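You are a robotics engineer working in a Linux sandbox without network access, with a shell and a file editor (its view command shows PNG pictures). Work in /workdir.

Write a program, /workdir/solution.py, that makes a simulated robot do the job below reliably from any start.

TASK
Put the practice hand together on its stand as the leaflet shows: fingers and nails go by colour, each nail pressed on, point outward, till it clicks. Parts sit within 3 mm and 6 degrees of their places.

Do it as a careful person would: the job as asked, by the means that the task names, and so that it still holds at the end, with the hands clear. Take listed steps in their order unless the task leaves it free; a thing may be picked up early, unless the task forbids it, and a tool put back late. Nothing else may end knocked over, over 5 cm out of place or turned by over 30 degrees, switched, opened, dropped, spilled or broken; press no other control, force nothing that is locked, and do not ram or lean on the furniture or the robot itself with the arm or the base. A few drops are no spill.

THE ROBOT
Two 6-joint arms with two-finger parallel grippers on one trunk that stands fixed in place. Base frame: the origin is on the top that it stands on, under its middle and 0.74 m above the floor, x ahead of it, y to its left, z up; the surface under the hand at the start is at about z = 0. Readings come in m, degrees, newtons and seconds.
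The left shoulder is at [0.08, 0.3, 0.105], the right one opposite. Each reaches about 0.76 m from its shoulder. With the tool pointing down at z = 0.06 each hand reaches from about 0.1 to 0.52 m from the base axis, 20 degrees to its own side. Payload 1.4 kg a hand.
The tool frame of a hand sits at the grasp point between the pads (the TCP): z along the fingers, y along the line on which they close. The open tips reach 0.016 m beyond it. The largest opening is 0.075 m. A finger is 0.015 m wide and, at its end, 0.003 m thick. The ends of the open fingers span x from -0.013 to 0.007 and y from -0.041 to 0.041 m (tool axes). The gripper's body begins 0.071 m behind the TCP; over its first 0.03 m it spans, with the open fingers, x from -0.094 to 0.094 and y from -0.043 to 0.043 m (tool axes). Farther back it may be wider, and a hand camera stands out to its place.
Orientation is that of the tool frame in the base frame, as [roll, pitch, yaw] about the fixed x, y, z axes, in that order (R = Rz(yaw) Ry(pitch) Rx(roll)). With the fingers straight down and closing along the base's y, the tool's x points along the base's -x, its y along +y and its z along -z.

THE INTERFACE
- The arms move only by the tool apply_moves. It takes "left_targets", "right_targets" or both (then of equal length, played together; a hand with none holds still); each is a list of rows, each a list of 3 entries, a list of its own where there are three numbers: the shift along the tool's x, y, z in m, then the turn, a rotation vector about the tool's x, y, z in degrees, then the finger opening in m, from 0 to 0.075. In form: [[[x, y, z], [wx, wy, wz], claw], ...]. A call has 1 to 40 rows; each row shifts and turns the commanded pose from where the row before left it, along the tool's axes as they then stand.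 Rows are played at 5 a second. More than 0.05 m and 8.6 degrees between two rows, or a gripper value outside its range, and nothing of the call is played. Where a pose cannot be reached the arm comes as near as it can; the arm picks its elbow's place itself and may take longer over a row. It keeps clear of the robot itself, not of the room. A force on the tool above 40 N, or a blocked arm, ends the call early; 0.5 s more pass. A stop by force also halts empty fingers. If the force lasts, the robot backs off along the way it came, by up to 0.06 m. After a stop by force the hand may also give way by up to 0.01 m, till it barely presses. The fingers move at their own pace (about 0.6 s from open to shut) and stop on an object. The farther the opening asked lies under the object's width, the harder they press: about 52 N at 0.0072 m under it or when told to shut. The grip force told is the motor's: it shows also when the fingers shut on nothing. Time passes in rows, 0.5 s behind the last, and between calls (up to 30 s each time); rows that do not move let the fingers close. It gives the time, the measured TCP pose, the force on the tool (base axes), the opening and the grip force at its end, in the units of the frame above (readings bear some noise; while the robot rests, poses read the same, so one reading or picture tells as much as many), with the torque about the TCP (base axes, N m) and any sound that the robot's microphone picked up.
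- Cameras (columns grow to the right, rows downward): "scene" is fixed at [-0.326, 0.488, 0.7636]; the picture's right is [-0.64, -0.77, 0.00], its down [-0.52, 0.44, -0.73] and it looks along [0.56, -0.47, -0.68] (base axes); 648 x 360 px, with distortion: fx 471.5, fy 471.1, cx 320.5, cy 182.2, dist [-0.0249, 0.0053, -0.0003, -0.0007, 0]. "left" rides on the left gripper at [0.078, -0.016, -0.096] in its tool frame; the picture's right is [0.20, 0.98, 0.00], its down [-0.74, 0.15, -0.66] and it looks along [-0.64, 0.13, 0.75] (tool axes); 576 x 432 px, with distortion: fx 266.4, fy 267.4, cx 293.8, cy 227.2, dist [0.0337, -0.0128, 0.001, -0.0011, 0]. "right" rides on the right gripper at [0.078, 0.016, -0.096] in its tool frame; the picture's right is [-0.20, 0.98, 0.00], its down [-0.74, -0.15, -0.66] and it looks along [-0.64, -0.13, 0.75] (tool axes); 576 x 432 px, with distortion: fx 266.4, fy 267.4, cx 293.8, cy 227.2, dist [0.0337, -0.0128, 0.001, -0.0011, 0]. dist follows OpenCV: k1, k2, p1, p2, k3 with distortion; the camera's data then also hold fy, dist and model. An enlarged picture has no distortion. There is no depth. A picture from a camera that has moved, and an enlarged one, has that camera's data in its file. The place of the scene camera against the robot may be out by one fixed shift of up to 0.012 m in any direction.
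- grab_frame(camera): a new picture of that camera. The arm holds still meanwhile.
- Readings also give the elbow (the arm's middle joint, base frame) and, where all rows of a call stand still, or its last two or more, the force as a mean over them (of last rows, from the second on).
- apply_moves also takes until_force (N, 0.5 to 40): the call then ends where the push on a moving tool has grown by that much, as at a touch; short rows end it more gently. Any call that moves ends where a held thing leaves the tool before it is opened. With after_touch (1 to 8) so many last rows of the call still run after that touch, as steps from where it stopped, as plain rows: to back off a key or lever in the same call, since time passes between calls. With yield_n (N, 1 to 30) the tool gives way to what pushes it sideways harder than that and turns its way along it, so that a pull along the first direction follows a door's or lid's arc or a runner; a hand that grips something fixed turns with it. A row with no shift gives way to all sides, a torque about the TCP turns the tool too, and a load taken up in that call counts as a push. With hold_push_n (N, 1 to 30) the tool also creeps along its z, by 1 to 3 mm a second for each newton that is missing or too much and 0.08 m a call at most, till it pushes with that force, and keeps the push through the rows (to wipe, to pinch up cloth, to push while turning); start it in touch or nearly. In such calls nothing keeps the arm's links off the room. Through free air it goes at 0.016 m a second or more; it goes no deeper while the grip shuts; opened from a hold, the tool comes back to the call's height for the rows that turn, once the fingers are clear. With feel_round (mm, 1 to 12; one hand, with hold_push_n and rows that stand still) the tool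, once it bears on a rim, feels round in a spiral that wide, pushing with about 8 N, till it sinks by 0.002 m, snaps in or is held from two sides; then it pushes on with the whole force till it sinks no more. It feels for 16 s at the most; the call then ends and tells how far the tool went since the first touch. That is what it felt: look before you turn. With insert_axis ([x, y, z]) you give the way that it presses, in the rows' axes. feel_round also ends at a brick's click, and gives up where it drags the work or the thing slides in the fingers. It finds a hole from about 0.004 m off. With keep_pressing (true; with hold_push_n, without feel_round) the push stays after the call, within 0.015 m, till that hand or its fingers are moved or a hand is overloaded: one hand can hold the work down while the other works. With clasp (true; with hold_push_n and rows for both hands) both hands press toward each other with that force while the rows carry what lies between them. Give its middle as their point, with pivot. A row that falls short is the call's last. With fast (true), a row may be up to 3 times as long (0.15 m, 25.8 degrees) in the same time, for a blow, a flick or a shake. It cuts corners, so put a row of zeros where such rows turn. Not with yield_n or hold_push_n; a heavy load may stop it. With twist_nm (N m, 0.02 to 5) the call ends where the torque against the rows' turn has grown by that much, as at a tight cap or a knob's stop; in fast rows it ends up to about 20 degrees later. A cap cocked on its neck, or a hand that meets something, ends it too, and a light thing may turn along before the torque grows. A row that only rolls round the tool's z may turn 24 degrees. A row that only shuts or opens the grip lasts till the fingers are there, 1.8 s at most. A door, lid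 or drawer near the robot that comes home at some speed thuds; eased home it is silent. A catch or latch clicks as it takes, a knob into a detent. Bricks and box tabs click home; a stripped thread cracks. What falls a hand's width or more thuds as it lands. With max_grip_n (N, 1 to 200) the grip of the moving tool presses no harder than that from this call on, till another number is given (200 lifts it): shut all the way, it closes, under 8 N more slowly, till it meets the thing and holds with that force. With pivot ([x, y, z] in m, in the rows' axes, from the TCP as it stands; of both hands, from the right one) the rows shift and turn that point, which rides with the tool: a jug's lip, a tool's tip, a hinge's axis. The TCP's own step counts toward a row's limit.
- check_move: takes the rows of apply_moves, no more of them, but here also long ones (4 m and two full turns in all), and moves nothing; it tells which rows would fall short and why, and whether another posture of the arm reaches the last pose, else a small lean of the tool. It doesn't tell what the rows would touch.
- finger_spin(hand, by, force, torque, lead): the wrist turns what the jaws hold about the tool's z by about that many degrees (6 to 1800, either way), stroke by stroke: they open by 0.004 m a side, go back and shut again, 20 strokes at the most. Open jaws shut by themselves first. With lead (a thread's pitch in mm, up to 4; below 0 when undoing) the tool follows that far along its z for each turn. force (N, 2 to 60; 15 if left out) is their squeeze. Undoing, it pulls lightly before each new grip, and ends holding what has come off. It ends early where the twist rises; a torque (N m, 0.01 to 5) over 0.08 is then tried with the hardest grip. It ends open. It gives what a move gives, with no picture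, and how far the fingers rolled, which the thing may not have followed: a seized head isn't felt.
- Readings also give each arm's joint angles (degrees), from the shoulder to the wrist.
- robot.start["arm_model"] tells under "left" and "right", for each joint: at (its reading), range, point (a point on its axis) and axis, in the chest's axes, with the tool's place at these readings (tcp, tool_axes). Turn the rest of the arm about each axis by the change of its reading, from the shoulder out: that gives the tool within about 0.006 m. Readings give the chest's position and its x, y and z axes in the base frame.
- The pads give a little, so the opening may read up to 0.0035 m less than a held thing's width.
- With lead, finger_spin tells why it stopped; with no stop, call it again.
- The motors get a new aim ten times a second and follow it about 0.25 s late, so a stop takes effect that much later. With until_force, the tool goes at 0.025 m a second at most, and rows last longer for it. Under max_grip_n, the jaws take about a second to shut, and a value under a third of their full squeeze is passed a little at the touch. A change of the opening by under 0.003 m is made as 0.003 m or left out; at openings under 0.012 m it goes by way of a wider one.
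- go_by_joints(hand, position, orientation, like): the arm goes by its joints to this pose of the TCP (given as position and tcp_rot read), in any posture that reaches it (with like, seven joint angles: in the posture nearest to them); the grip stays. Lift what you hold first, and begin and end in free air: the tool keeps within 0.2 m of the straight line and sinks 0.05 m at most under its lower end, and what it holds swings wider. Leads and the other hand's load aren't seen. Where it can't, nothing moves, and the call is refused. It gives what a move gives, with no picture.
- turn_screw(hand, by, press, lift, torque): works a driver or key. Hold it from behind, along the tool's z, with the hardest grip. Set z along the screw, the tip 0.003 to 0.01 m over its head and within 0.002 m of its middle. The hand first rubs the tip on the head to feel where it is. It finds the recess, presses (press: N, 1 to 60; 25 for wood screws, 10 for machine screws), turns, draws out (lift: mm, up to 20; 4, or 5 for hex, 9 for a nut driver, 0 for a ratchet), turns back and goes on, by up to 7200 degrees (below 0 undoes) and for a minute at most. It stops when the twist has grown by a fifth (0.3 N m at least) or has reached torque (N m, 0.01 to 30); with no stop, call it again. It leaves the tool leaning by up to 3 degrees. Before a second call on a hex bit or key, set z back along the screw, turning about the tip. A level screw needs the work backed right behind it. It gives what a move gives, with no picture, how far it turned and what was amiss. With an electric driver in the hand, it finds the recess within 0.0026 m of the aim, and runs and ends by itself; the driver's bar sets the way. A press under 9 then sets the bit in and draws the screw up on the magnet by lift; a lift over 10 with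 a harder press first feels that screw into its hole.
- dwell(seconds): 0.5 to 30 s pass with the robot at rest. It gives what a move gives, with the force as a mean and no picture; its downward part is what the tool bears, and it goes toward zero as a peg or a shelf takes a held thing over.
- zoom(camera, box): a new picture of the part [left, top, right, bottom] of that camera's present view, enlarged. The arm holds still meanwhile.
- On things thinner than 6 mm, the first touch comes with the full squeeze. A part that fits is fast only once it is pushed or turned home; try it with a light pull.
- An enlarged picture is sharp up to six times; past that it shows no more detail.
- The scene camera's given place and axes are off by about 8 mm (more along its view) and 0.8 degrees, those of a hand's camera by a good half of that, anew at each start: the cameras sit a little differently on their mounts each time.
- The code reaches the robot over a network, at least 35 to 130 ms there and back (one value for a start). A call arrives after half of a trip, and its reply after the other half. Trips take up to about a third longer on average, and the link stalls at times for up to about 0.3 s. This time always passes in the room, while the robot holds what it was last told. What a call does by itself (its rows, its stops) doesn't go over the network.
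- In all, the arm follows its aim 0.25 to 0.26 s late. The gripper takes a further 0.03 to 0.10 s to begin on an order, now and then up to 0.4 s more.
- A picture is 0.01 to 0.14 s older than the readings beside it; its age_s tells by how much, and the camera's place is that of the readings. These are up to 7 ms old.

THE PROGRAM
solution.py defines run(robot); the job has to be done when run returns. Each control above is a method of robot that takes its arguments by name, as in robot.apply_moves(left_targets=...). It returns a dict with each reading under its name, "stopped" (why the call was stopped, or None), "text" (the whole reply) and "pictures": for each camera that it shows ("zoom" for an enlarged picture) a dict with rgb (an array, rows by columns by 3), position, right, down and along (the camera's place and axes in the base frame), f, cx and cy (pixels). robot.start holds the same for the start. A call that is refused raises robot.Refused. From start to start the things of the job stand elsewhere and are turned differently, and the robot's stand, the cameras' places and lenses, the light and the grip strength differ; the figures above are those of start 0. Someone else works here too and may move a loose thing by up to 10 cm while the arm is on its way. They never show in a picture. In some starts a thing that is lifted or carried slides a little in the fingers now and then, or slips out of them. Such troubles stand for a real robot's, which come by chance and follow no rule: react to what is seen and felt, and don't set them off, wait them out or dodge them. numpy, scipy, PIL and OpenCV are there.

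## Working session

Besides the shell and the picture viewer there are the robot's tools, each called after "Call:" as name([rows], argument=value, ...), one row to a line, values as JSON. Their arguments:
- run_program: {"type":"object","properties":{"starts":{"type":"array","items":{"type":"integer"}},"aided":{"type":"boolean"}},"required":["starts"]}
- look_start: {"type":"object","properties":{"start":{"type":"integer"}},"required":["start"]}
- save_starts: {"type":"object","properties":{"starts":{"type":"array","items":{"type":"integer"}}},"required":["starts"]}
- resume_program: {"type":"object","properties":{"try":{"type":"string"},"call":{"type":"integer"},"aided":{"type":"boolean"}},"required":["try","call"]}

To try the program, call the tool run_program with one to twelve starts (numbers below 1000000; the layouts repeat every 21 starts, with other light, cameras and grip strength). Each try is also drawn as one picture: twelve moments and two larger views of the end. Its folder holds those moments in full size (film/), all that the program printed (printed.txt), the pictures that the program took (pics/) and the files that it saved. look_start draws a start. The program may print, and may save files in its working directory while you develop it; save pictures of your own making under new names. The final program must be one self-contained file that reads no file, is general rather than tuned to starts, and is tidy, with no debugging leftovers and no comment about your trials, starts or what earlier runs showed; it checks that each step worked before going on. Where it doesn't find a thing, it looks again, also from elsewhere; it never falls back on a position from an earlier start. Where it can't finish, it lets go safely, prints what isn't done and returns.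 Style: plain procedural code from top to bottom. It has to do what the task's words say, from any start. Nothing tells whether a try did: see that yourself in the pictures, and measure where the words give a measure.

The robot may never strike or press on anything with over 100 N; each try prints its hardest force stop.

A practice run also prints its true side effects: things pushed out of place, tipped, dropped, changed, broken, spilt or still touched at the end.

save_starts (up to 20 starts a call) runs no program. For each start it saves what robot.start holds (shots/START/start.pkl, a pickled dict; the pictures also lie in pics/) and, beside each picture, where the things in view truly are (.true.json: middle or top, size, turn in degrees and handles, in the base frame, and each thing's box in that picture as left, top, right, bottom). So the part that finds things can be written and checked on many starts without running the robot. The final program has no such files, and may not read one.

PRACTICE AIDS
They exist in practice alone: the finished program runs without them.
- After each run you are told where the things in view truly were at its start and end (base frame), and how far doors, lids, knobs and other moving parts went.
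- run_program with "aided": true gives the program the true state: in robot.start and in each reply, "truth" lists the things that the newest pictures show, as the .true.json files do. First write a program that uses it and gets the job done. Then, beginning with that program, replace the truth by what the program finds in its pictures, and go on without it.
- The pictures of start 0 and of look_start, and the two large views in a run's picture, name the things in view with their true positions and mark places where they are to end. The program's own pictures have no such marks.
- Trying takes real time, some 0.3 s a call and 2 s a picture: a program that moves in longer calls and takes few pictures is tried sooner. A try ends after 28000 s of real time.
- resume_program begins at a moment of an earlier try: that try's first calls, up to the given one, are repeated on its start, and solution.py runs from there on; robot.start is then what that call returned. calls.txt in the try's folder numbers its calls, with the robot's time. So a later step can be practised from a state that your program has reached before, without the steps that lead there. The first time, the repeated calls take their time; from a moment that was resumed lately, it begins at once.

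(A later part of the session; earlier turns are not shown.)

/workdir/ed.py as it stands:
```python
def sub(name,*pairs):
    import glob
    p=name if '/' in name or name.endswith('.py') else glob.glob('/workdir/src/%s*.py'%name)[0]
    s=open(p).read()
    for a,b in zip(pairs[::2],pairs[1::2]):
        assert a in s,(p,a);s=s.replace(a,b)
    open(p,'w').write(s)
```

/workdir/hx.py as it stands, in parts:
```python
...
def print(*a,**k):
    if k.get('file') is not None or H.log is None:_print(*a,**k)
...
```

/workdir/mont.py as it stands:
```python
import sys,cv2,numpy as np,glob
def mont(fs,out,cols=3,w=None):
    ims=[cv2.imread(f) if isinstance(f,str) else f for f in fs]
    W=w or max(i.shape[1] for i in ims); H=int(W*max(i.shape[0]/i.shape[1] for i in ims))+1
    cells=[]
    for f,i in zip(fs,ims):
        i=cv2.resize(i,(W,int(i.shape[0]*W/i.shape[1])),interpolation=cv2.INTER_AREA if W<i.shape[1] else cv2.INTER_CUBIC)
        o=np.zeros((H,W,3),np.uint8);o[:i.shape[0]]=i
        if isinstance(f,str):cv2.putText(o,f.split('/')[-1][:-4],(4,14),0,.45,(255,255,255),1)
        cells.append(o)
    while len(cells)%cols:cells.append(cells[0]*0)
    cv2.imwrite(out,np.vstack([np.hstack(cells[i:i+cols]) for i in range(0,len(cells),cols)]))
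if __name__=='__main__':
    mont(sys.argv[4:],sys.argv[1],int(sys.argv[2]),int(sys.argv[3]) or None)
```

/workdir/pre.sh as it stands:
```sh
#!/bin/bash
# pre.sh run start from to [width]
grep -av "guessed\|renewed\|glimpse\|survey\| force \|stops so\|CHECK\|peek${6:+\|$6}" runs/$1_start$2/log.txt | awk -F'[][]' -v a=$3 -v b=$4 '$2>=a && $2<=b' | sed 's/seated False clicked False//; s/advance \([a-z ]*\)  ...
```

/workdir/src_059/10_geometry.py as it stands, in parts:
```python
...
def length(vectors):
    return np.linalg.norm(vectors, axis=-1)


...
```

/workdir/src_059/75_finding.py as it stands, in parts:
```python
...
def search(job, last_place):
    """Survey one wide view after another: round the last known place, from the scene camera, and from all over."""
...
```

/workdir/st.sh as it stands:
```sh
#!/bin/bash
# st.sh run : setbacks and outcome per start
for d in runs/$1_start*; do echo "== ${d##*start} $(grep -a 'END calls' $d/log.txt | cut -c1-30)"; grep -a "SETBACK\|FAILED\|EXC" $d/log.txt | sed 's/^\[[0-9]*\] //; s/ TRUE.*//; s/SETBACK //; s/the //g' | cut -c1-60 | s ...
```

```bash
cd /workdir && cat src/86_helping.py
```

```text
# ---------------------------------------------------------------- parts that lie badly

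def tab_grasps():
    """Tool poses that take a nail that lies on its back by its tab, and what each costs."""
    turns, tilts, leans = combinations((-90, 90), np.arange(-27, 28, 9), (-8, 0, 8))
    tools = shift(0, TAB_MIDDLE * MM, -MM) @ spin(Y, np.pi) @ jaw_poses(turns * DEG, tilts * DEG, leans * DEG, 0.01)
    return tools, (tilts / 20) ** 2 + (leans / 16) ** 2


def rolling_grasps(body):
    """Tool poses that take a finger from above that lies on its side or back, and what each costs.

    Without a tilt the tool can be leant farthest, to put the finger down more upright.
    """
    axis, grasps = shift(z=middle_of(body)[Z]), grasps_of(body)
    tools = axis @ spin(Y, np.arctan2(body.pose[Z, X], body.pose[Z, Z])) @ inverse(axis) @ grasps.tools
    return tools, 4 * grasps.costs + 8 * np.abs(grasps.tools[:, Z, X] + 0.1)


def meeting(job, plan, giver, taker):
    """Where a held nail can change hands, as low over the table as may be, and the grasp by which it is then taken."""
    def free(arm, tools, others):
        q = readings_for(arm, np.array([tools, tools @ shift(z=-STANDOFF)]))
        usable = joint_room(q).min(0) > 6 * DEG
        q, others = q[0, usable], np.broadcast_to(others, usable.shape + others.shape[-2:])[usable]
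        usable[usable] = (clearance(plan.room, arm, q, 0.025, wide=True)[1] > 0.025) & (gap_to_arm(arm, q, others) > 0.01)
        return usable

    body, count, kept = giver.load, 60000, np.zeros((0, 4, 4))
    facing = (body.pose @ plan.grasps)[:, Z, Z]
    suits = (facing < np.cos(125 * DEG)) & (np.abs(plan.grasps[:, Z, Y]) < 0.01)
    grasps, costs = plan.grasps[suits], plan.held[job.arms.index(taker)][suits] + 2 * facing[suits]
    for _ in range(5):
        places = job.random.uniform((0.2, -0.3, 0.06), (0.6, 0.3, 0.36), (count, 3))
        fresh = nudged(shift(*places.T), np.c_[0 * places, Rotation.random(count, random_state=job.random).as_rotvec()])
        varied = nudged(np.repeat(kept, 100, 0), job.random.normal(0, spread(20, 20, 20, 7, 7, 7), (100 * len(kept), 6)))
        poses = np.vstack([kept, varied, fresh])
        poses = poses[free(giver, poses @ inverse(body.pose), arm_balls(taker, taker.q)[0])]
        giving = arm_balls(giver, readings_for(giver, poses @ inverse(body.pose)))[0][:, None, :-3]
        totals = np.where(free(taker, poses[:, None] @ grasps, giving), costs + 25 * poses[:, None, Z, 3], np.inf)
        kept = poses[np.argsort(totals.min(1))[:20]]
    if not np.isfinite(totals).any():
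        raise Setback("the hands cannot meet")
    pose, grasp = np.unravel_index(totals.argmin(), totals.shape)
    return poses[pose], grasps[grasp]


def hand_over(job, plan, giver):
    """Hand a nail that is held by its tab to the other arm, which takes it as usual."""
    body, taker = giver.load, other_arm(job, giver)
    park(job, taker)
    pose, grasp = meeting(job, plan, giver, taker)
    travel(job, giver, readings_for(giver, pose @ inverse(body.pose)))
    check_load(job, giver)
    taker.grip = opening_for(HANDLING["nail"].width)
    travel(job, taker, readings_for(taker, place_of(body) @ grasp @ shift(z=-STANDOFF)))
    for back in (0.025, 0.001):
        expect(job, taker, body)
        glide(job, taker, place_of(body) @ grasp @ shift(z=-back), 0.006)
    look_at(job, taker.camera, body)
    home_in(job, taker, PAD, carry(place_of(body) @ grasp, [PAD])[0], 0.5 * MM)
    take_hold(job, taker, body, HANDLING["nail"].width)
    giver.load = None
    set_opening(job, giver, (TAB_WIDTH + 2.5) * MM)
    glide(job, giver, tool_pose(giver) @ shift(z=-STANDOFF), 0.006)
    check_load(job, taker)


PINCH_DROP = 0.013
DRAG_FORCE = 12


def pinch_sites(body):
    """Frames in a part, with y across two sides that face away from each other; its width, and the most slant, at each."""
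    across, upright = spin(Z, np.pi / 2), spin(X, np.pi / 2)
    if body.kind == "palm":
        sites = [((x, y, 12), spin(Z, (angle + 90) * DEG), width, 55 if width < 10 else 35) for x, y, angle, width in PALM_PINCHES]
    elif body.kind == "finger":
        sites = [((0, share * SLOT_PLACES[body.colour], 7.7), turn, width, 35)
                 for share in (0.5, 0.7) for turn, width in ((across, 17), (upright, 15.4))]
    else:
        sites = [((0, 0, 1.5), np.eye(4), 27.7, 35), ((0, -2.5, 1), across, 15.3, 25),
                 ((0, TAB_MIDDLE, -3), across, TAB_WIDTH, 20), ((0, TAB_MIDDLE, 0.3), upright, 12.2, 15)]
    frames = [shift(*np.array(place) * MM) @ turn @ spin(Z, half) for place, turn, _, _ in sites for half in (0, np.pi)]
    widths, limits = np.repeat([site[2:] for site in sites], 2, 0).T
    return np.array(frames), widths * MM, limits * DEG


def gap_to_part(body, points):
    """How far points lie outside a part, where the palm's sockets and their slots count as outside."""
    gaps = gap_to_solids(body.shape.solids, points)
    for colour in COLOURS if body.kind == "palm" else ():
        x, y, _ = np.moveaxis(carry(inverse(seat_on_palm(colour)), points), -1, 0)
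        gaps = np.max([gaps, SOCKET_RADIUS * MM - np.hypot(x, y), np.minimum(SOCKET_MOUTH * MM / 2 - np.abs(x), y)], 0)
    return gaps


def pinch_merits(room, arm, body, tools, widths, openings, slants, limits):
    """The least of the margins by which pinches can be made, in mm or degrees; tools are in the part's frame."""
    q = readings_for(arm, np.array([body.pose, raised(body.pose, PINCH_DROP)])[:, None, None] @ tools)
    merits = joint_room(q).min(0) / DEG - 100
    usable = merits > -100
    tools, openings = tools[usable], openings[usable]
    widths, slants, limits = (each[usable] for each in np.broadcast_arrays(widths, slants, limits))
    bites = carry(tools, PAD + np.multiply.outer(widths / 2 - 2.5 * MM, [(0, -1, 0), (0, 1, 0)]))
    openings = np.array([openings, widths / np.cos(slants) + 7 * MM])
    jaws = carry(tools, jaw_points(openings))
    higher_tip = np.max([carry(body.pose, jaw)[..., Z].min(-1) for jaw in np.split(jaws[0], 2, 1)], 0)
    margins = np.array([merits[usable] + 100, clearance(room, arm, q[0, usable], openings[0])[0] / MM + 1,
                        gap_to_part(body, jaws).min((0, 2)) / MM, 0.5 - gap_to_part(body, bites).max(-1) / MM,
                        (0.8 * corners_of(body)[:, Z].max() - higher_tip) / MM, (limits - slants) / (10 * DEG)])
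    merits[usable] = -np.log(np.exp(-np.maximum(margins, -80)).sum(0))
    return merits


def best_pinch(job, room, arm, body):
    """Search every site for its best pinch, by keeping the better ones of many and varying them."""
    sites, widths, limits = (each[:, None] for each in pinch_sites(body))
    low, high = np.array([(-10 * MM, -6 * MM, -0.8, -0.8, -np.pi, 7 * MM), (10 * MM, 6 * MM, 0.8, 0.8, np.pi, 16 * MM)])
    trials = job.random.uniform(low, high, (len(sites), 1500, 6))
    for share in np.geomspace(0.15, 0.01, 12):
        along, up, turns, leans, tilts, spare = np.moveaxis(trials, -1, 0)
        slants = np.hypot(turns, leans)
        openings = np.minimum(widths / np.cos(slants) + spare, WIDE_OPEN)
        tools = sites @ shift(along, 0, up) @ spin(Z, turns) @ spin(X, leans) @ spin(Y, tilts + np.pi) @ shift(*-PAD)
        merits = pinch_merits(room, arm, body, tools, widths, openings, slants, limits)
        kept = np.take_along_axis(trials, np.argsort(-merits)[:, :12, None], 1)
        steps = job.random.normal(0, share, (len(sites), 240, 6)) * np.minimum(high - low, 1.2)
        trials = np.hstack([kept, np.clip(np.repeat(kept, 20, 1) + steps, low, high)])
    best = np.unravel_index(merits.argmax(), merits.shape)
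    return Record(arm=arm, merit=merits[best], site=sites[best[0], 0], grasp=tools[best], opening=openings[best])


def slide_for(job, room, body):
    """The shift along a clear stretch of table that best begins a part's way to an arm; None if there is little to gain."""
    crowded = cv2.dilate(((room.heights > 0) | ~job.table).astype(np.uint8), disc(12 * MM / FINE)[1])
    crowded |= cv2.distanceTransform((room.heights < 0.04).astype(np.uint8), cv2.DIST_L2, 5) * FINE < 0.03
    places, place = map_points(COARSE), body.pose[:3, 3]
    tolls = crowded[cells_of(places[:, :, None] + carry(body.pose, body.shape.points) - place, FINE)].mean(-1)
    distances = np.min([length(places - arm.foot) for arm in job.arms], 0)
    near = 0.635 - 0.01 * sum(len(arm.failures) for arm in job.arms)
    to_go = 0.3 * np.maximum(distances, 0.5) + 1.5 * np.maximum(distances - near, 0) + 2 * tolls
    for _ in range(50):
        to_go = np.minimum(to_go, -grey_dilation(-to_go, structure=-0.2 * COARSE * np.sqrt(disc(1)[0])) + 0.1 * tolls)
    angles, spans = combinations(np.arange(0, 360, 5) * DEG, np.linspace(0, 0.16, 9))
    slides = spans[:, None] * np.c_[np.cos(angles), np.sin(angles), 0 * spans]
    swept = cells_of(place + np.multiply.outer(np.linspace(0.1, 1.1, 12), slides), COARSE)
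    costs = to_go[cells_of(place + slides, COARSE)] + spans * (0.1 + 20 * tolls[swept].mean(0))
    H.map = Record(crowded=crowded, to_go=to_go, gain=costs[0] - costs.min())
    return slides[costs.argmin()] if costs.min() < costs[0] - 0.004 else None


def drag(job, plan, palm, slide):
    """Slide the palm to a better place, with a corner of the shut jaws pressed into one of its holes."""
    count, room = 20000, survey_room(job)
    turns, leans, rolls = job.random.uniform((-np.pi, 0, -np.pi), (np.pi, 62 * DEG, np.pi), (count, 3)).T
    tools = spin(Z, turns) @ spin(X, leans) @ spin(Z, rolls) @ DOWN
    ends = carry(tools, jaw_points(0.0))
    ends = ends[np.arange(count), ends[..., Z].argmin(1)]
    tools = shift(0, job.random.choice(HOLES, count) * MM, (PALM_TOP - 2) * MM) @ shift(*-ends.T) @ tools
    along = shift(*np.outer(slide, (0, 0.5, 1)))[:, None] @ palm.pose @ tools
    costs = [strain(room, arm, palm, raised(along[0], 3 * MM), JOINT_RESERVE / 2, shut=True)
             + strain(plan.room, arm, palm, along[1:], JOINT_RESERVE / 2, shut=True).sum(0) for arm in job.arms]
    arm, tool = cheapest(job, costs + 4 * np.maximum(tools[:, Z, X], -0.5), tools)
    say('drag', arm.side, slide * 1000, euler(tool), tr(palm))
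    reach_down(job, arm, palm, tool, 0.0, 6 * MM)
    start, palm.seen, job.stand.seen = tool_pose(arm), False, False
    end, way = shift(*slide) @ start, unit(slide)
    for pull in (0, 2):
        push(job, arm, [start] * 2, TIP, pull * way - DRAG_FORCE * UP)
    say('pressed', tr(palm), spot_at(arm, TIP) * 1000)
    push(job, arm, line_between(start, end, 0.005), TIP, 3 * way - DRAG_FORCE * UP)
    say('dragged', tr(palm), spot_at(arm, TIP) * 1000)
    for pull in np.arange(4, 10):
        if (end - tool_pose(arm))[:3, 3] @ way > 8 * MM:
            push(job, arm, [end] * 2, TIP, pull * way - DRAG_FORCE * UP)
            say('pulled', pull, tr(palm), spot_at(arm, TIP) * 1000)
    push(job, arm, [tool_pose(arm)] * 2, TIP, 0 * UP)
    assume(job, palm, shift(*(tool_pose(arm) - start)[:2, 3]) @ palm.pose, spread(25, 25, 1, 1, 1, 15))
    rise(job, arm, 0.04)


def pinch(job, plan, body):
    """Pick up a part that no usual grasp reaches by any piece of it, just to put it down elsewhere."""
    best = max((best_pinch(job, plan.room, arm, body) for arm in job.arms), key=lambda each: each.merit)
    say('pinch', best.arm.side, 'merit %.1f opening %.0f' % (best.merit, best.opening * 1000), euler(best.grasp), carry(best.grasp, [PAD]) * 1000)
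    doubtful = best.merit < 1.2 + len(best.arm.failures) / 2
    slide = slide_for(job, plan.room, body) if body is job.palm and doubtful else None
    if slide is not None:
        drag(job, plan, body, slide)
        return
    if best.merit < -2.5:
        raise Setback(f"the {body.name} is out of reach")
    arm = best.arm
    reach_down(job, arm, body, best.grasp, best.opening, PINCH_DROP if body.kind == "palm" else 0)
    say('down', mmdeg(step_between(body.pose @ best.grasp, tool_pose(arm))), tr(body))
    if spot_at(arm, PAD)[Z] - carry(body.pose @ best.grasp, [PAD])[0, Z] > 4 * MM:
        raise Setback(f"the jaws stand on the {body.name}")
    shut_on(job, arm, body, 2 * MM, best.opening, 50 if body.kind == "palm" else 25)
    square_up(body, best.site)
    arm.misses = 50
    rise(job, arm, HANDLING[body.kind].rise)
    check_load(job, arm)
    say('lifted', tr(body), best.arm.opening * 1000)
```

```bash
cd /workdir && ./pre.sh 057 1041 600 700 200 "fit" | head -20; ./pre.sh 057 1034 1180 1300 200 "fit" | head; ./pre.sh 057 1036 895 960 200 "fit"| head -12
```

```text
[604] examine blue finger False 0.62 lead 0.23 [43.5 -188.4 -0.5 -3. -2.3 1.6] T [49. -148. 8.] yaw -4 tilt 0
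[604] slot True 0.16 8 8
[610] examine blue finger True 0.69 lead 0.22 [45.6 -185.2 1.5 -3.9 0.7 -0.9] T [49. -148. 8.] yaw -4 tilt 0
[610] slot True 0.31 15 15
[610] adv T [49. -148. 8.] yaw -4 tilt 0
[610] pick right [8.5 43.1 20.6 90. 32. -171.] cost 4.3
[637] SETBACK the right arm stopped short
[640] adv T [49. -148. 8.] yaw -4 tilt 0
[640] pinch right merit 1.5 opening 29 [0.5 56.1 19.6 81.7 1.5 -177.4] [[0. 54.6 10.2]]
[656] down [-0.2 -0.2 0.5 -0.3 -0. -0.2] T [49. -148. 8.] yaw -4 tilt 0
[658] shut 14.6 T [47. -147. 8.] yaw -12 tilt 1
[660] lifted T [47. -148. 36.] yaw -12 tilt 1 14.6
[660] deliver [-0.6 55.8 21.8 89.8 0.6 -178.4] seat 0.0 rest 1.6 [247. -263. 0. 0.]
[671] review blue finger [173.7 57.1 -11.7 0.9 -0.1 97.2] TRUE off [171.5 57.7 -12.5 97.8] tilt 0
[671] adv T [257. -229. 8.] yaw -17 tilt 0
[671] pick right [0. 43.1 18.6 90. 0. -171.] cost 0.1
[678] shut 14.6 T [256. -229. 8.] yaw -17 tilt 0
[680] deliver [-0.2 43.9 18.2 90.5 -0.1 -170.6] seat 0.0 rest 1.3 [203. -267. 0. 0.]
[1186] before [0. -0.2 6.3 -0.7 -0.8 -0.] TRUE off [-0.5 -0.2 7.8 0.] tilt 2
[1190] step 7 False [0.1 -0.5 5. -0.5 -0.9 -0.1] TRUE off [-0.5 -0.2 5.8 0.] tilt 2
[1193] step 10 False [0.1 -0.3 4.2 -0.5 -1.2 -0.1] TRUE off [-0.5 -0.2 4.8 0.] tilt 2
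[1197] step 12.5 False [0.1 -0.7 3.5 -0.2 -1.5 -0.] TRUE off [-0.5 -0.2 3.8 -0.] tilt 3
[1197] pressed 0 0 False [0.1 -0.7 3.5 -0.2 -1.5 -0.] TRUE off [-0.5 -0.2 3.8 -0.] tilt 3
[1200] review purple nail [-0.2 -1.9 5.5 -1.1 -2.4 -0.2] TRUE off [-0.5 -0.2 3.8 0.] tilt 2
[1200] adv T [341. 73. 25.] yaw -127 tilt 2
[1200] pick left [0. -1.4 15.1 90. 0. 180.] cost 0.0
[1221] shut 0.0 T [339. 71. 24.] yaw -129 tilt 6
[1221] SETBACK the jaws missed the purple nail
[898] before [-0.8 0.4 5.6 0.3 0.7 -0.2] TRUE off [-0.1 -0.7 6.8 -2.] tilt 1
[902] step 7 False [-0.9 0.5 5.2 0.3 0.8 -0.2] TRUE off [-0.1 -0.7 5.8 -2.] tilt 1
[906] step 10 False [-1.2 0.5 4.7 0.2 0.8 -0.] TRUE off [0.7 -0.2 5.8 -2.] tilt 1
[909] step 12.5 False [-1.6 0.3 4.2 0.1 0.9 0.] TRUE off [0.3 0.7 4.8 -1.] tilt 1
[913] step 15 False [-1.3 0.5 2.3 -0.1 1. 0.2] TRUE off [0.7 0.7 3.8 -2.] tilt 0
[913] pressed 0 0 False [-1.3 0.5 2.3 -0.1 1. 0.2] TRUE off [0.7 0.7 3.8 -2.] tilt 0
[916] review red nail [-2.3 0.7 2.8 0.8 -0.6 0.1] TRUE off [0.7 0.7 3.8 -2.] tilt 0
[916] advance red nail [-0.9 0.6 2.5 0.9 -0.7 0.1] seated True clicked False T [397. -66. 25.] yaw 61 tilt 0
[916] press_home right [0. -4.2 21.8 -90. 0. 178.5]
[938] TEXT heard: snap
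[942] review red nail [-1.2 1.5 -0.6 0.8 -0.7 1.] TRUE off [-0.2 0.2 1.8 -0.] tilt 5
[942] advance red nail [-0.2 0.8 -0.5 0.6 -0.4 0.1] seated True clicked True T [397. -67. 23.] yaw 63 tilt 5
```

```bash
cd /workdir && cat > e.py <<'EOF'
from ed import sub
sub('85','''    highest, pitch = (5 * MM, 25 * DEG) if body.kind == "nail" else (6.5 * MM, 14 * DEG)
    return length(offset[:2]) < 4 * MM and offset[Z] < highest and length(offset[3:5] / (pitch, 14 * DEG)) < 1
''','''    highest, steepest = 6.5 * MM, 14 * DEG
    if body.kind == "nail":
        # Let go with its tab on the rim, a nail tips onto its point. In the slot it may be wedged as steeply.
        highest, steepest = 4.5 * MM if body.hand else (7.5 - 9 * abs(offset[3])) * MM, 25 * DEG
    return length(offset[:2]) < 4 * MM and offset[Z] < highest and length(offset[3:5] / (steepest, 14 * DEG)) < 1
''')
EOF
python3 e.py; cat sol_dev.py; cp sol_dev.py solution.py; python3 -c "import hx"
```

```text
import sys; sys.path.insert(0,'/workdir')
import hx,traceback
def run(robot):
    try:hx.run(hx.Spy(robot))
    except Exception:hx.say('EXC',traceback.format_exc()[-1200:])
    hx.dump();hx.say('END calls',hx.H.calls,'cpu',hx.time.process_time())
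```

Call:
run_program(starts=[1057,1069], aided=true)

```text
start 1057: the program ran to its end; ended at 1863 s after 1375 calls; force stops 0; side effects: none; picture: runs/060_start1057/film.png
truly, at the start (base frame, m): hand stand middle [0.48, -0.054, 0.015], turned -1.0 degrees; practice palm middle [0.72, -0.03, 0.011], turned -162.0 degrees; red ball thumb middle [0.04, 0.078, 0.008], turned 95.0 degrees; yellow ball finger middle [0.289, 0.07, 0.008], turned 0.0 degrees; green ball finger middle [0.142, 0.179, 0.008], turned -53.0 degrees; blue ball finger middle [0.369, 0.141, 0.008], turned 115.0 degrees; purple ball finger middle [0.21, 0.059, 0.008], turned 169.0 degrees; red almond nail middle [0.293, 0.142, 0.006], turned -117.0 degrees; yellow almond nail middle [0.156, 0.01, 0.006], turned 57.0 degrees; green almond nail middle [0.339, 0.041, 0.006], turned -22.0 degrees; blue almond nail middle [0.238, -0.005, 0.006], turned 26.0 degrees; purple almond nail middle [0.174, -0.036, 0.005], turned -72.0 degrees; leaflet middle [0.59, -0.332, 0.133], turned 172.0 degrees; tip holder middle [0.217, -0.074, 0.01], turned -7.0 degrees
truly, at the end (base frame, m): hand stand middle [0.48, -0.054, 0.015], turned -1.0 degrees; practice palm middle [0.481, -0.097, 0.023], turned 1.0 degrees; red ball thumb middle [0.419, -0.079, 0.02], turned 65.0 degrees; yellow ball finger middle [0.442, -0.007, 0.02], turned 23.0 degrees; green ball finger middle [0.475, 0.007, 0.02], turned 4.0 degrees; blue ball finger middle [0.507, 0.0, 0.02], turned -12.0 degrees; purple ball finger middle [0.534, -0.022, 0.02], turned -30.0 degrees; red almond nail middle [0.397, -0.069, 0.023], turned 64.0 degrees; yellow almond nail middle [0.429, 0.024, 0.022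], turned 22.0 degrees; green almond nail middle [0.472, 0.045, 0.023], turned 3.0 degrees; blue almond nail middle [0.515, 0.034, 0.023], turned -12.0 degrees; purple almond nail middle [0.548, 0.001, 0.023], turned -32.0 degrees; leaflet middle [0.59, -0.332, 0.133], turned 172.0 degrees

start 1069: the program ran to its end; ended at 1204 s after 919 calls; force stops 1, the hardest at 40 N; side effects: none; picture: runs/060_start1069/film.png
truly, at the start (base frame, m): hand stand middle [0.288, 0.171, 0.015], turned 88.0 degrees; practice palm middle [0.299, 0.395, 0.011], turned 114.0 degrees; red ball thumb middle [0.144, -0.15, 0.008], turned -74.0 degrees; yellow ball finger middle [0.303, -0.005, 0.008], turned -71.0 degrees; green ball finger middle [0.264, -0.318, 0.008], turned 0.0 degrees; blue ball finger middle [0.172, -0.007, 0.008], turned 72.0 degrees; purple ball finger middle [0.237, -0.184, 0.008], turned 124.0 degrees; red almond nail middle [0.266, -0.104, 0.006], turned 94.0 degrees; yellow almond nail middle [0.358, -0.319, 0.006], turned 8.0 degrees; green almond nail middle [0.343, -0.063, 0.02], turned 90.0 degrees; blue almond nail middle [0.418, -0.084, 0.006], turned -7.0 degrees; purple almond nail middle [0.245, -0.238, 0.006], turned 53.0 degrees; tip holder middle [0.347, -0.155, 0.01], turned 90.0 degrees; leaflet middle [0.598, 0.039, 0.133], turned -77.0 degrees; tall glass middle [0.69, -0.449, 0.075], turned -90.0 degrees
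truly, at the end (base frame, m): hand stand middle [0.299, 0.219, 0.015], turned 88.0 degrees; practice palm middle [0.342, 0.218, 0.023], turned 88.0 degrees; blue ball finger middle [0.247, 0.25, 0.02], turned 73.0 degrees; purple ball finger middle [0.27, 0.276, 0.02], turned 54.0 degrees; purple almond nail middle [0.248, 0.291, 0.023], turned 55.0 degrees
```

```bash
cd /workdir; cat > q34.py <<'EOF'
"per-nail press table"
import sys,glob,re
import numpy as np
def vec(s):return np.array([float(x) for x in s.split()])
for d in sorted(glob.glob('runs/%s_start*'%sys.argv[1])):
    out=[]
    for l in open(d+'/log.txt',errors='ignore').read().split('\n'):
        m=re.match(r'\[(\d+)\] +(.*)',l)
        if not m:continue
        t,s=int(m[1]),m[2];v=re.findall(r'\[([^\]]*)\]',s)
        if s.startswith('before'):out.append('%d (%.1f %.1f)'%(t,*vec(v[1])[:2]));z0=vec(v[0])[2]
        elif s.startswith('step'):out[-1]+=' %s:%.0f/%s%s'%(s.split()[1][:2],vec(v[1])[2]-.8,s.split()[-1],'*' if 'True' in s else '')
        elif s.startswith('level'):out[-1]+=' %s%.0f'%('L' if 'True' in s else 'ASKEW',np.hypot(*vec(v[0])[3:5]))
        elif s.startswith('press_home'):
            if not out:out.append(str(t))
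            out[-1]+=' HOME'
        elif s.startswith('STOPPED') and 'limit' in s and out:out.append('%d STOP %s'%(t,re.search(r'at (\d+) N',s)[1]))
        elif s.startswith('DONE') and 'nail' in s and out and not out[-1].endswith(']') and not out[-1].endswith(';'):out[-1]+=' => %s t%s y%.0f;'%(s.split()[1][:3],s.split()[-1],vec(v[0])[3])
    print(d[-4:]);print('\n'.join('  '+o[:170] for o in out[:int(sys.argv[2]) if len(sys.argv)>2 else 12]))
EOF
python3 q34.py 060; ./st.sh 060;  grep -a -B3 "STOPPED.*limit" runs/060_start1069/log.txt | cut -c1-150
```

```text
1057
  1121 (-0.2 0.7) 7:5/1 10:4/1 12:1/1* => red t1 y-1;
  1195 (0.3 1.0) 7:6/1 10:5/1 12:4/1 15:3/1 L1 18:4/2 L2 22:2/2 L2 26:1/3 L3 30:2/5 L4 34:2/6 HOME => yel t0 y-2;
  1349 (0.4 -0.2) 7:5/3 10:4/3 12:4/3 15:3/3 L2 18:2/3 L2 22:1/2* => gre t3 y-0;
  1443 (-0.6 -1.9) 7:6/0 10:6/1 12:6/1 15:7/2 18:7/3 22:7/4
  1538 (0.6 -1.1) 7:5/1 10:4/1 12:4/1 L1 15:1/1* => blu t1 y-0;
  1676 (0.1 -0.8) 7:5/0 10:5/0 12:5/1 15:4/1 18:3/1 L1 22:4/2 L2 26:1/3* => pur t1 y-2;
1069
  522 (-0.2 1.2) 7:6/0 10:5/1 12:5/1 15:4/1 18:1/1 L1 22:1/1* => red t0 y-3;
  589 STOP 40
  723 (-0.3 1.0) 7:6/2 10:6/2 12:6/2 15:6/2
  753 (0.3 1.0) 7:6/1 10:6/1 12:6/1 15:6/1
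  778 (-0.4 -0.9) 7:5/2 10:5/1 12:4/1 15:3/1 L1 18:3/1 L1 22:3/1 L1 26:0/1* => yel t0 y0;
  898 (-0.3 0.8) 7:6/7 10:5/7 L2 12:4/7 L3 15:3/7 L2 18:1/7 L2 22:0/7 L2 26:0/8* => gre t6 y2;
  989 (-0.4 0.5) 7:5/2 10:5/3 12:4/3 15:4/2 L2 18:0/2* => blu t2 y1;
  1068 (1.0 -0.2) 7:5/2 10:5/2 12:3/2 15:3/2 L2 18:1/2* => pur t2 y1;
== 1057 [1863] END calls 1375 cpu 218.
1 something is in way of right hand; 1 something is in way of left hand; 1 red nail is nowhere to be seen; 
purple t1 red t1 yellow t0 blue t1 green t3 
== 1069 [1204] END calls 919 cpu 133.9
1 yellow nail is not where it was; 1 right arm stopped short; 
purple t2 red t0 yellow t0 blue t2 green t6 
[568] pick right [ -2.3  -2.1  16.4 -90.    8.  171. ] cost 0.9
[582] fit 114 right yellow nail m0.99 n71 s2.6 [-0.9  2.1 -1.9  0.3  0.2  0.4]
[583] fit 115 right yellow nail m1.00 n72 s1.3 [-0.7  0.2 -0.3  0.1  0.2 -0. ]
[589] STOPPED stopped in row 2 (right hand): the force on the tool passed its limit at 40 N (the readings are from after the stop); the commanded pose
```

```bash
cd /workdir && ./pre.sh 060 1069 560 620 180 "slot " | head -20; echo; ./pre.sh 060 1069 815 945 180 "slot " | head -50
```

```text
[568] examine yellow nail True 2.86 lead 0.43 [355.6 -319. 3.1 8.5 -23.5 -1.3] T [358. -319. 6.] yaw 8 tilt 24
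[568] adv T [358. -319. 6.] yaw 8 tilt 24
[568] pick right [-2.3 -2.1 16.4 -90. 8. 171.] cost 0.9
[582] fit 114 yellow nail m0.99 n71 s2.6
[583] fit 115 yellow nail m1.00 n72 s1.3
[589] SETBACK the right arm stopped short
[592] adv T [368. -320. 6.] yaw -163 tilt 170
[592] pick right [-0. -4.4 16.2 90. 0. 162.] cost 1.4
[602] fit 116 yellow nail m0.17 n12 s3.7
[602] fit 117 yellow nail m0.64 n46 s3.0
[602] SETBACK the yellow nail is not where it was
[614] examine yellow nail True 2.57 lead 1.62 [365.8 -319.4 4.5 16.7 0.8 -165.9] T [368. -320. 6.] yaw -163 tilt 170
[614] adv T [368. -320. 6.] yaw -163 tilt 170
[614] pick right [0. -4.6 -16.5 90. 0. -0.] cost 0.0

[830] examine green nail True 3.10 lead 0.45 [341.2 -62.6 18.6 89.1 0.6 -1.2] T [343. -63. 20.] yaw 90 tilt 0
[830] fit 148 tip holder m0.87 n99 s1.4
[830] adv T [343. -63. 20.] yaw 90 tilt 0
[830] pick right [0. -5.1 15.5 -90. 0. -171.] cost 2.0
[838] fit 149 green nail m1.00 n72 s1.4
[839] fit 150 green nail m1.00 n72 s1.2
[847] shut 13.70 T [343. -63. 20.] yaw 90 tilt 0
[848] fit 151 green nail m0.86 n36 s1.4
[848] deliver [0.1 -3.3 16. -88.7 0.2 -174.8] seat inf rest 2.1 [355. -7. -24. 0.]
[851] fit 152 green nail m0.85 n34 s0.6
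[860] fit 153 green nail m1.00 n72 s1.3
[860] review green nail [-230. -150.2 -15.6 -23.8 4.8 -23.8] TRUE off [-226. -150.3 -15.2 -22.7] tilt 24
[860] adv T [353. -6. 6.] yaw 68 tilt 24
[860] pick left [0. -3.6 15.1 -90. 0. 180.] cost 0.8
[874] fit 154 green nail m1.00 n72 s1.9
[875] fit 155 green nail m0.93 n67 s1.0
[882] shut 13.70 T [353. -6. 6.] yaw 68 tilt 24
[883] fit 156 green nail m0.76 n35 s1.4
[883] deliver [-1.1 -2.8 16. -90.3 3.4 174.9] seat 0.2 rest 2.2 [337. 11. -24. 0.]
[887] fit 157 green finger m0.99 n68 s1.4
[889] fit 158 green nail m0.74 n34 s1.1
[889] fit 159 green finger m0.84 n38 s1.4
[893] fit 160 green finger m0.96 n27 s1.2
[898] before [0. 1.2 5. 1.1 -0.4 -0.3] TRUE off [-0.3 0.8 7.8 -0.] tilt 6
[902] step 7 False [0.9 1. 3.8 1. -0.4 -0.1] TRUE off [0. -0.2 6.8 1.] tilt 7
[906] step 10 False [1. 0.8 2.7 0.9 -0.2 0.1] TRUE off [0. -0.2 5.8 1.] tilt 7
[906] fit 161 green nail m0.71 n34 s0.7
[906] level True [1.3 1.6 3. 2.3 -0.4 0.6] TRUE off [0. -0.2 5.8 1.] tilt 7
[910] step 12.5 False [1.5 1.6 1.7 2.3 -0.3 0.8] TRUE off [-1. -0.2 4.8 1.] tilt 7
[910] fit 162 green nail m0.78 n38 s0.6
[910] level True [1.8 2.3 2.5 2.7 -0.1 1.3] TRUE off [-1. -0.2 4.8 1.] tilt 7
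[914] step 15 False [2. 1.5 2. 2.3 0.1 1.6] TRUE off [0. -0.2 3.8 2.] tilt 7
[914] fit 163 green nail m0.78 n38 s0.2
[914] level True [2.1 1.7 2.1 2.3 0.3 1.8] TRUE off [0. -0.2 3.8 2.] tilt 7
[918] step 18 False [2.7 1.5 -0.1 2.4 0.3 2.1] TRUE off [0. -0.2 1.8 2.] tilt 7
[918] fit 164 green nail m0.80 n39 s0.2
[918] level True [2.9 1.8 -0. 2.3 0.4 2.4] TRUE off [0. -0.2 1.8 2.] tilt 7
[923] step 22 False [2.7 1.8 -0.5 2.1 0.5 2.3] TRUE off [0. -0.2 0.8 2.] tilt 7
[923] fit 165 green nail m0.80 n39 s0.3
[923] level True [2.8 2.2 -0.5 2. 0.5 2.6] TRUE off [0. -0.2 0.8 2.] tilt 7
[925] TEXT heard: snap
[927] step 26 True [2.7 1.7 -0.6 1.5 0.8 2.6] TRUE off [0. -0.2 0.8 2.] tilt 8
[927] pressed 0 0.5 True [2.7 1.7 -0.6 1.5 0.8 2.6] TRUE off [0. -0.2 0.8 2.] tilt 8
[930] fit 166 green finger m0.76 n26 s0.7
[930] fit 167 green nail m0.93 n67 s2.7
[930] review green nail [0.2 1.1 0.5 -5.7 0.4 2.1] TRUE off [0. -0.2 1.8 2.] tilt 6
[930] DONE green nail TRUE off [0. -0.2 1.8 2.] tilt 6
```

```bash
cd /workdir && D=runs/060_start1069; python3 mont.py v/a.png 3 520 $D/f114.jpg $D/f115.jpg $D/f151.jpg $D/f156.jpg $D/f158.jpg $D/f163.jpg
```

```text
(no output)
```

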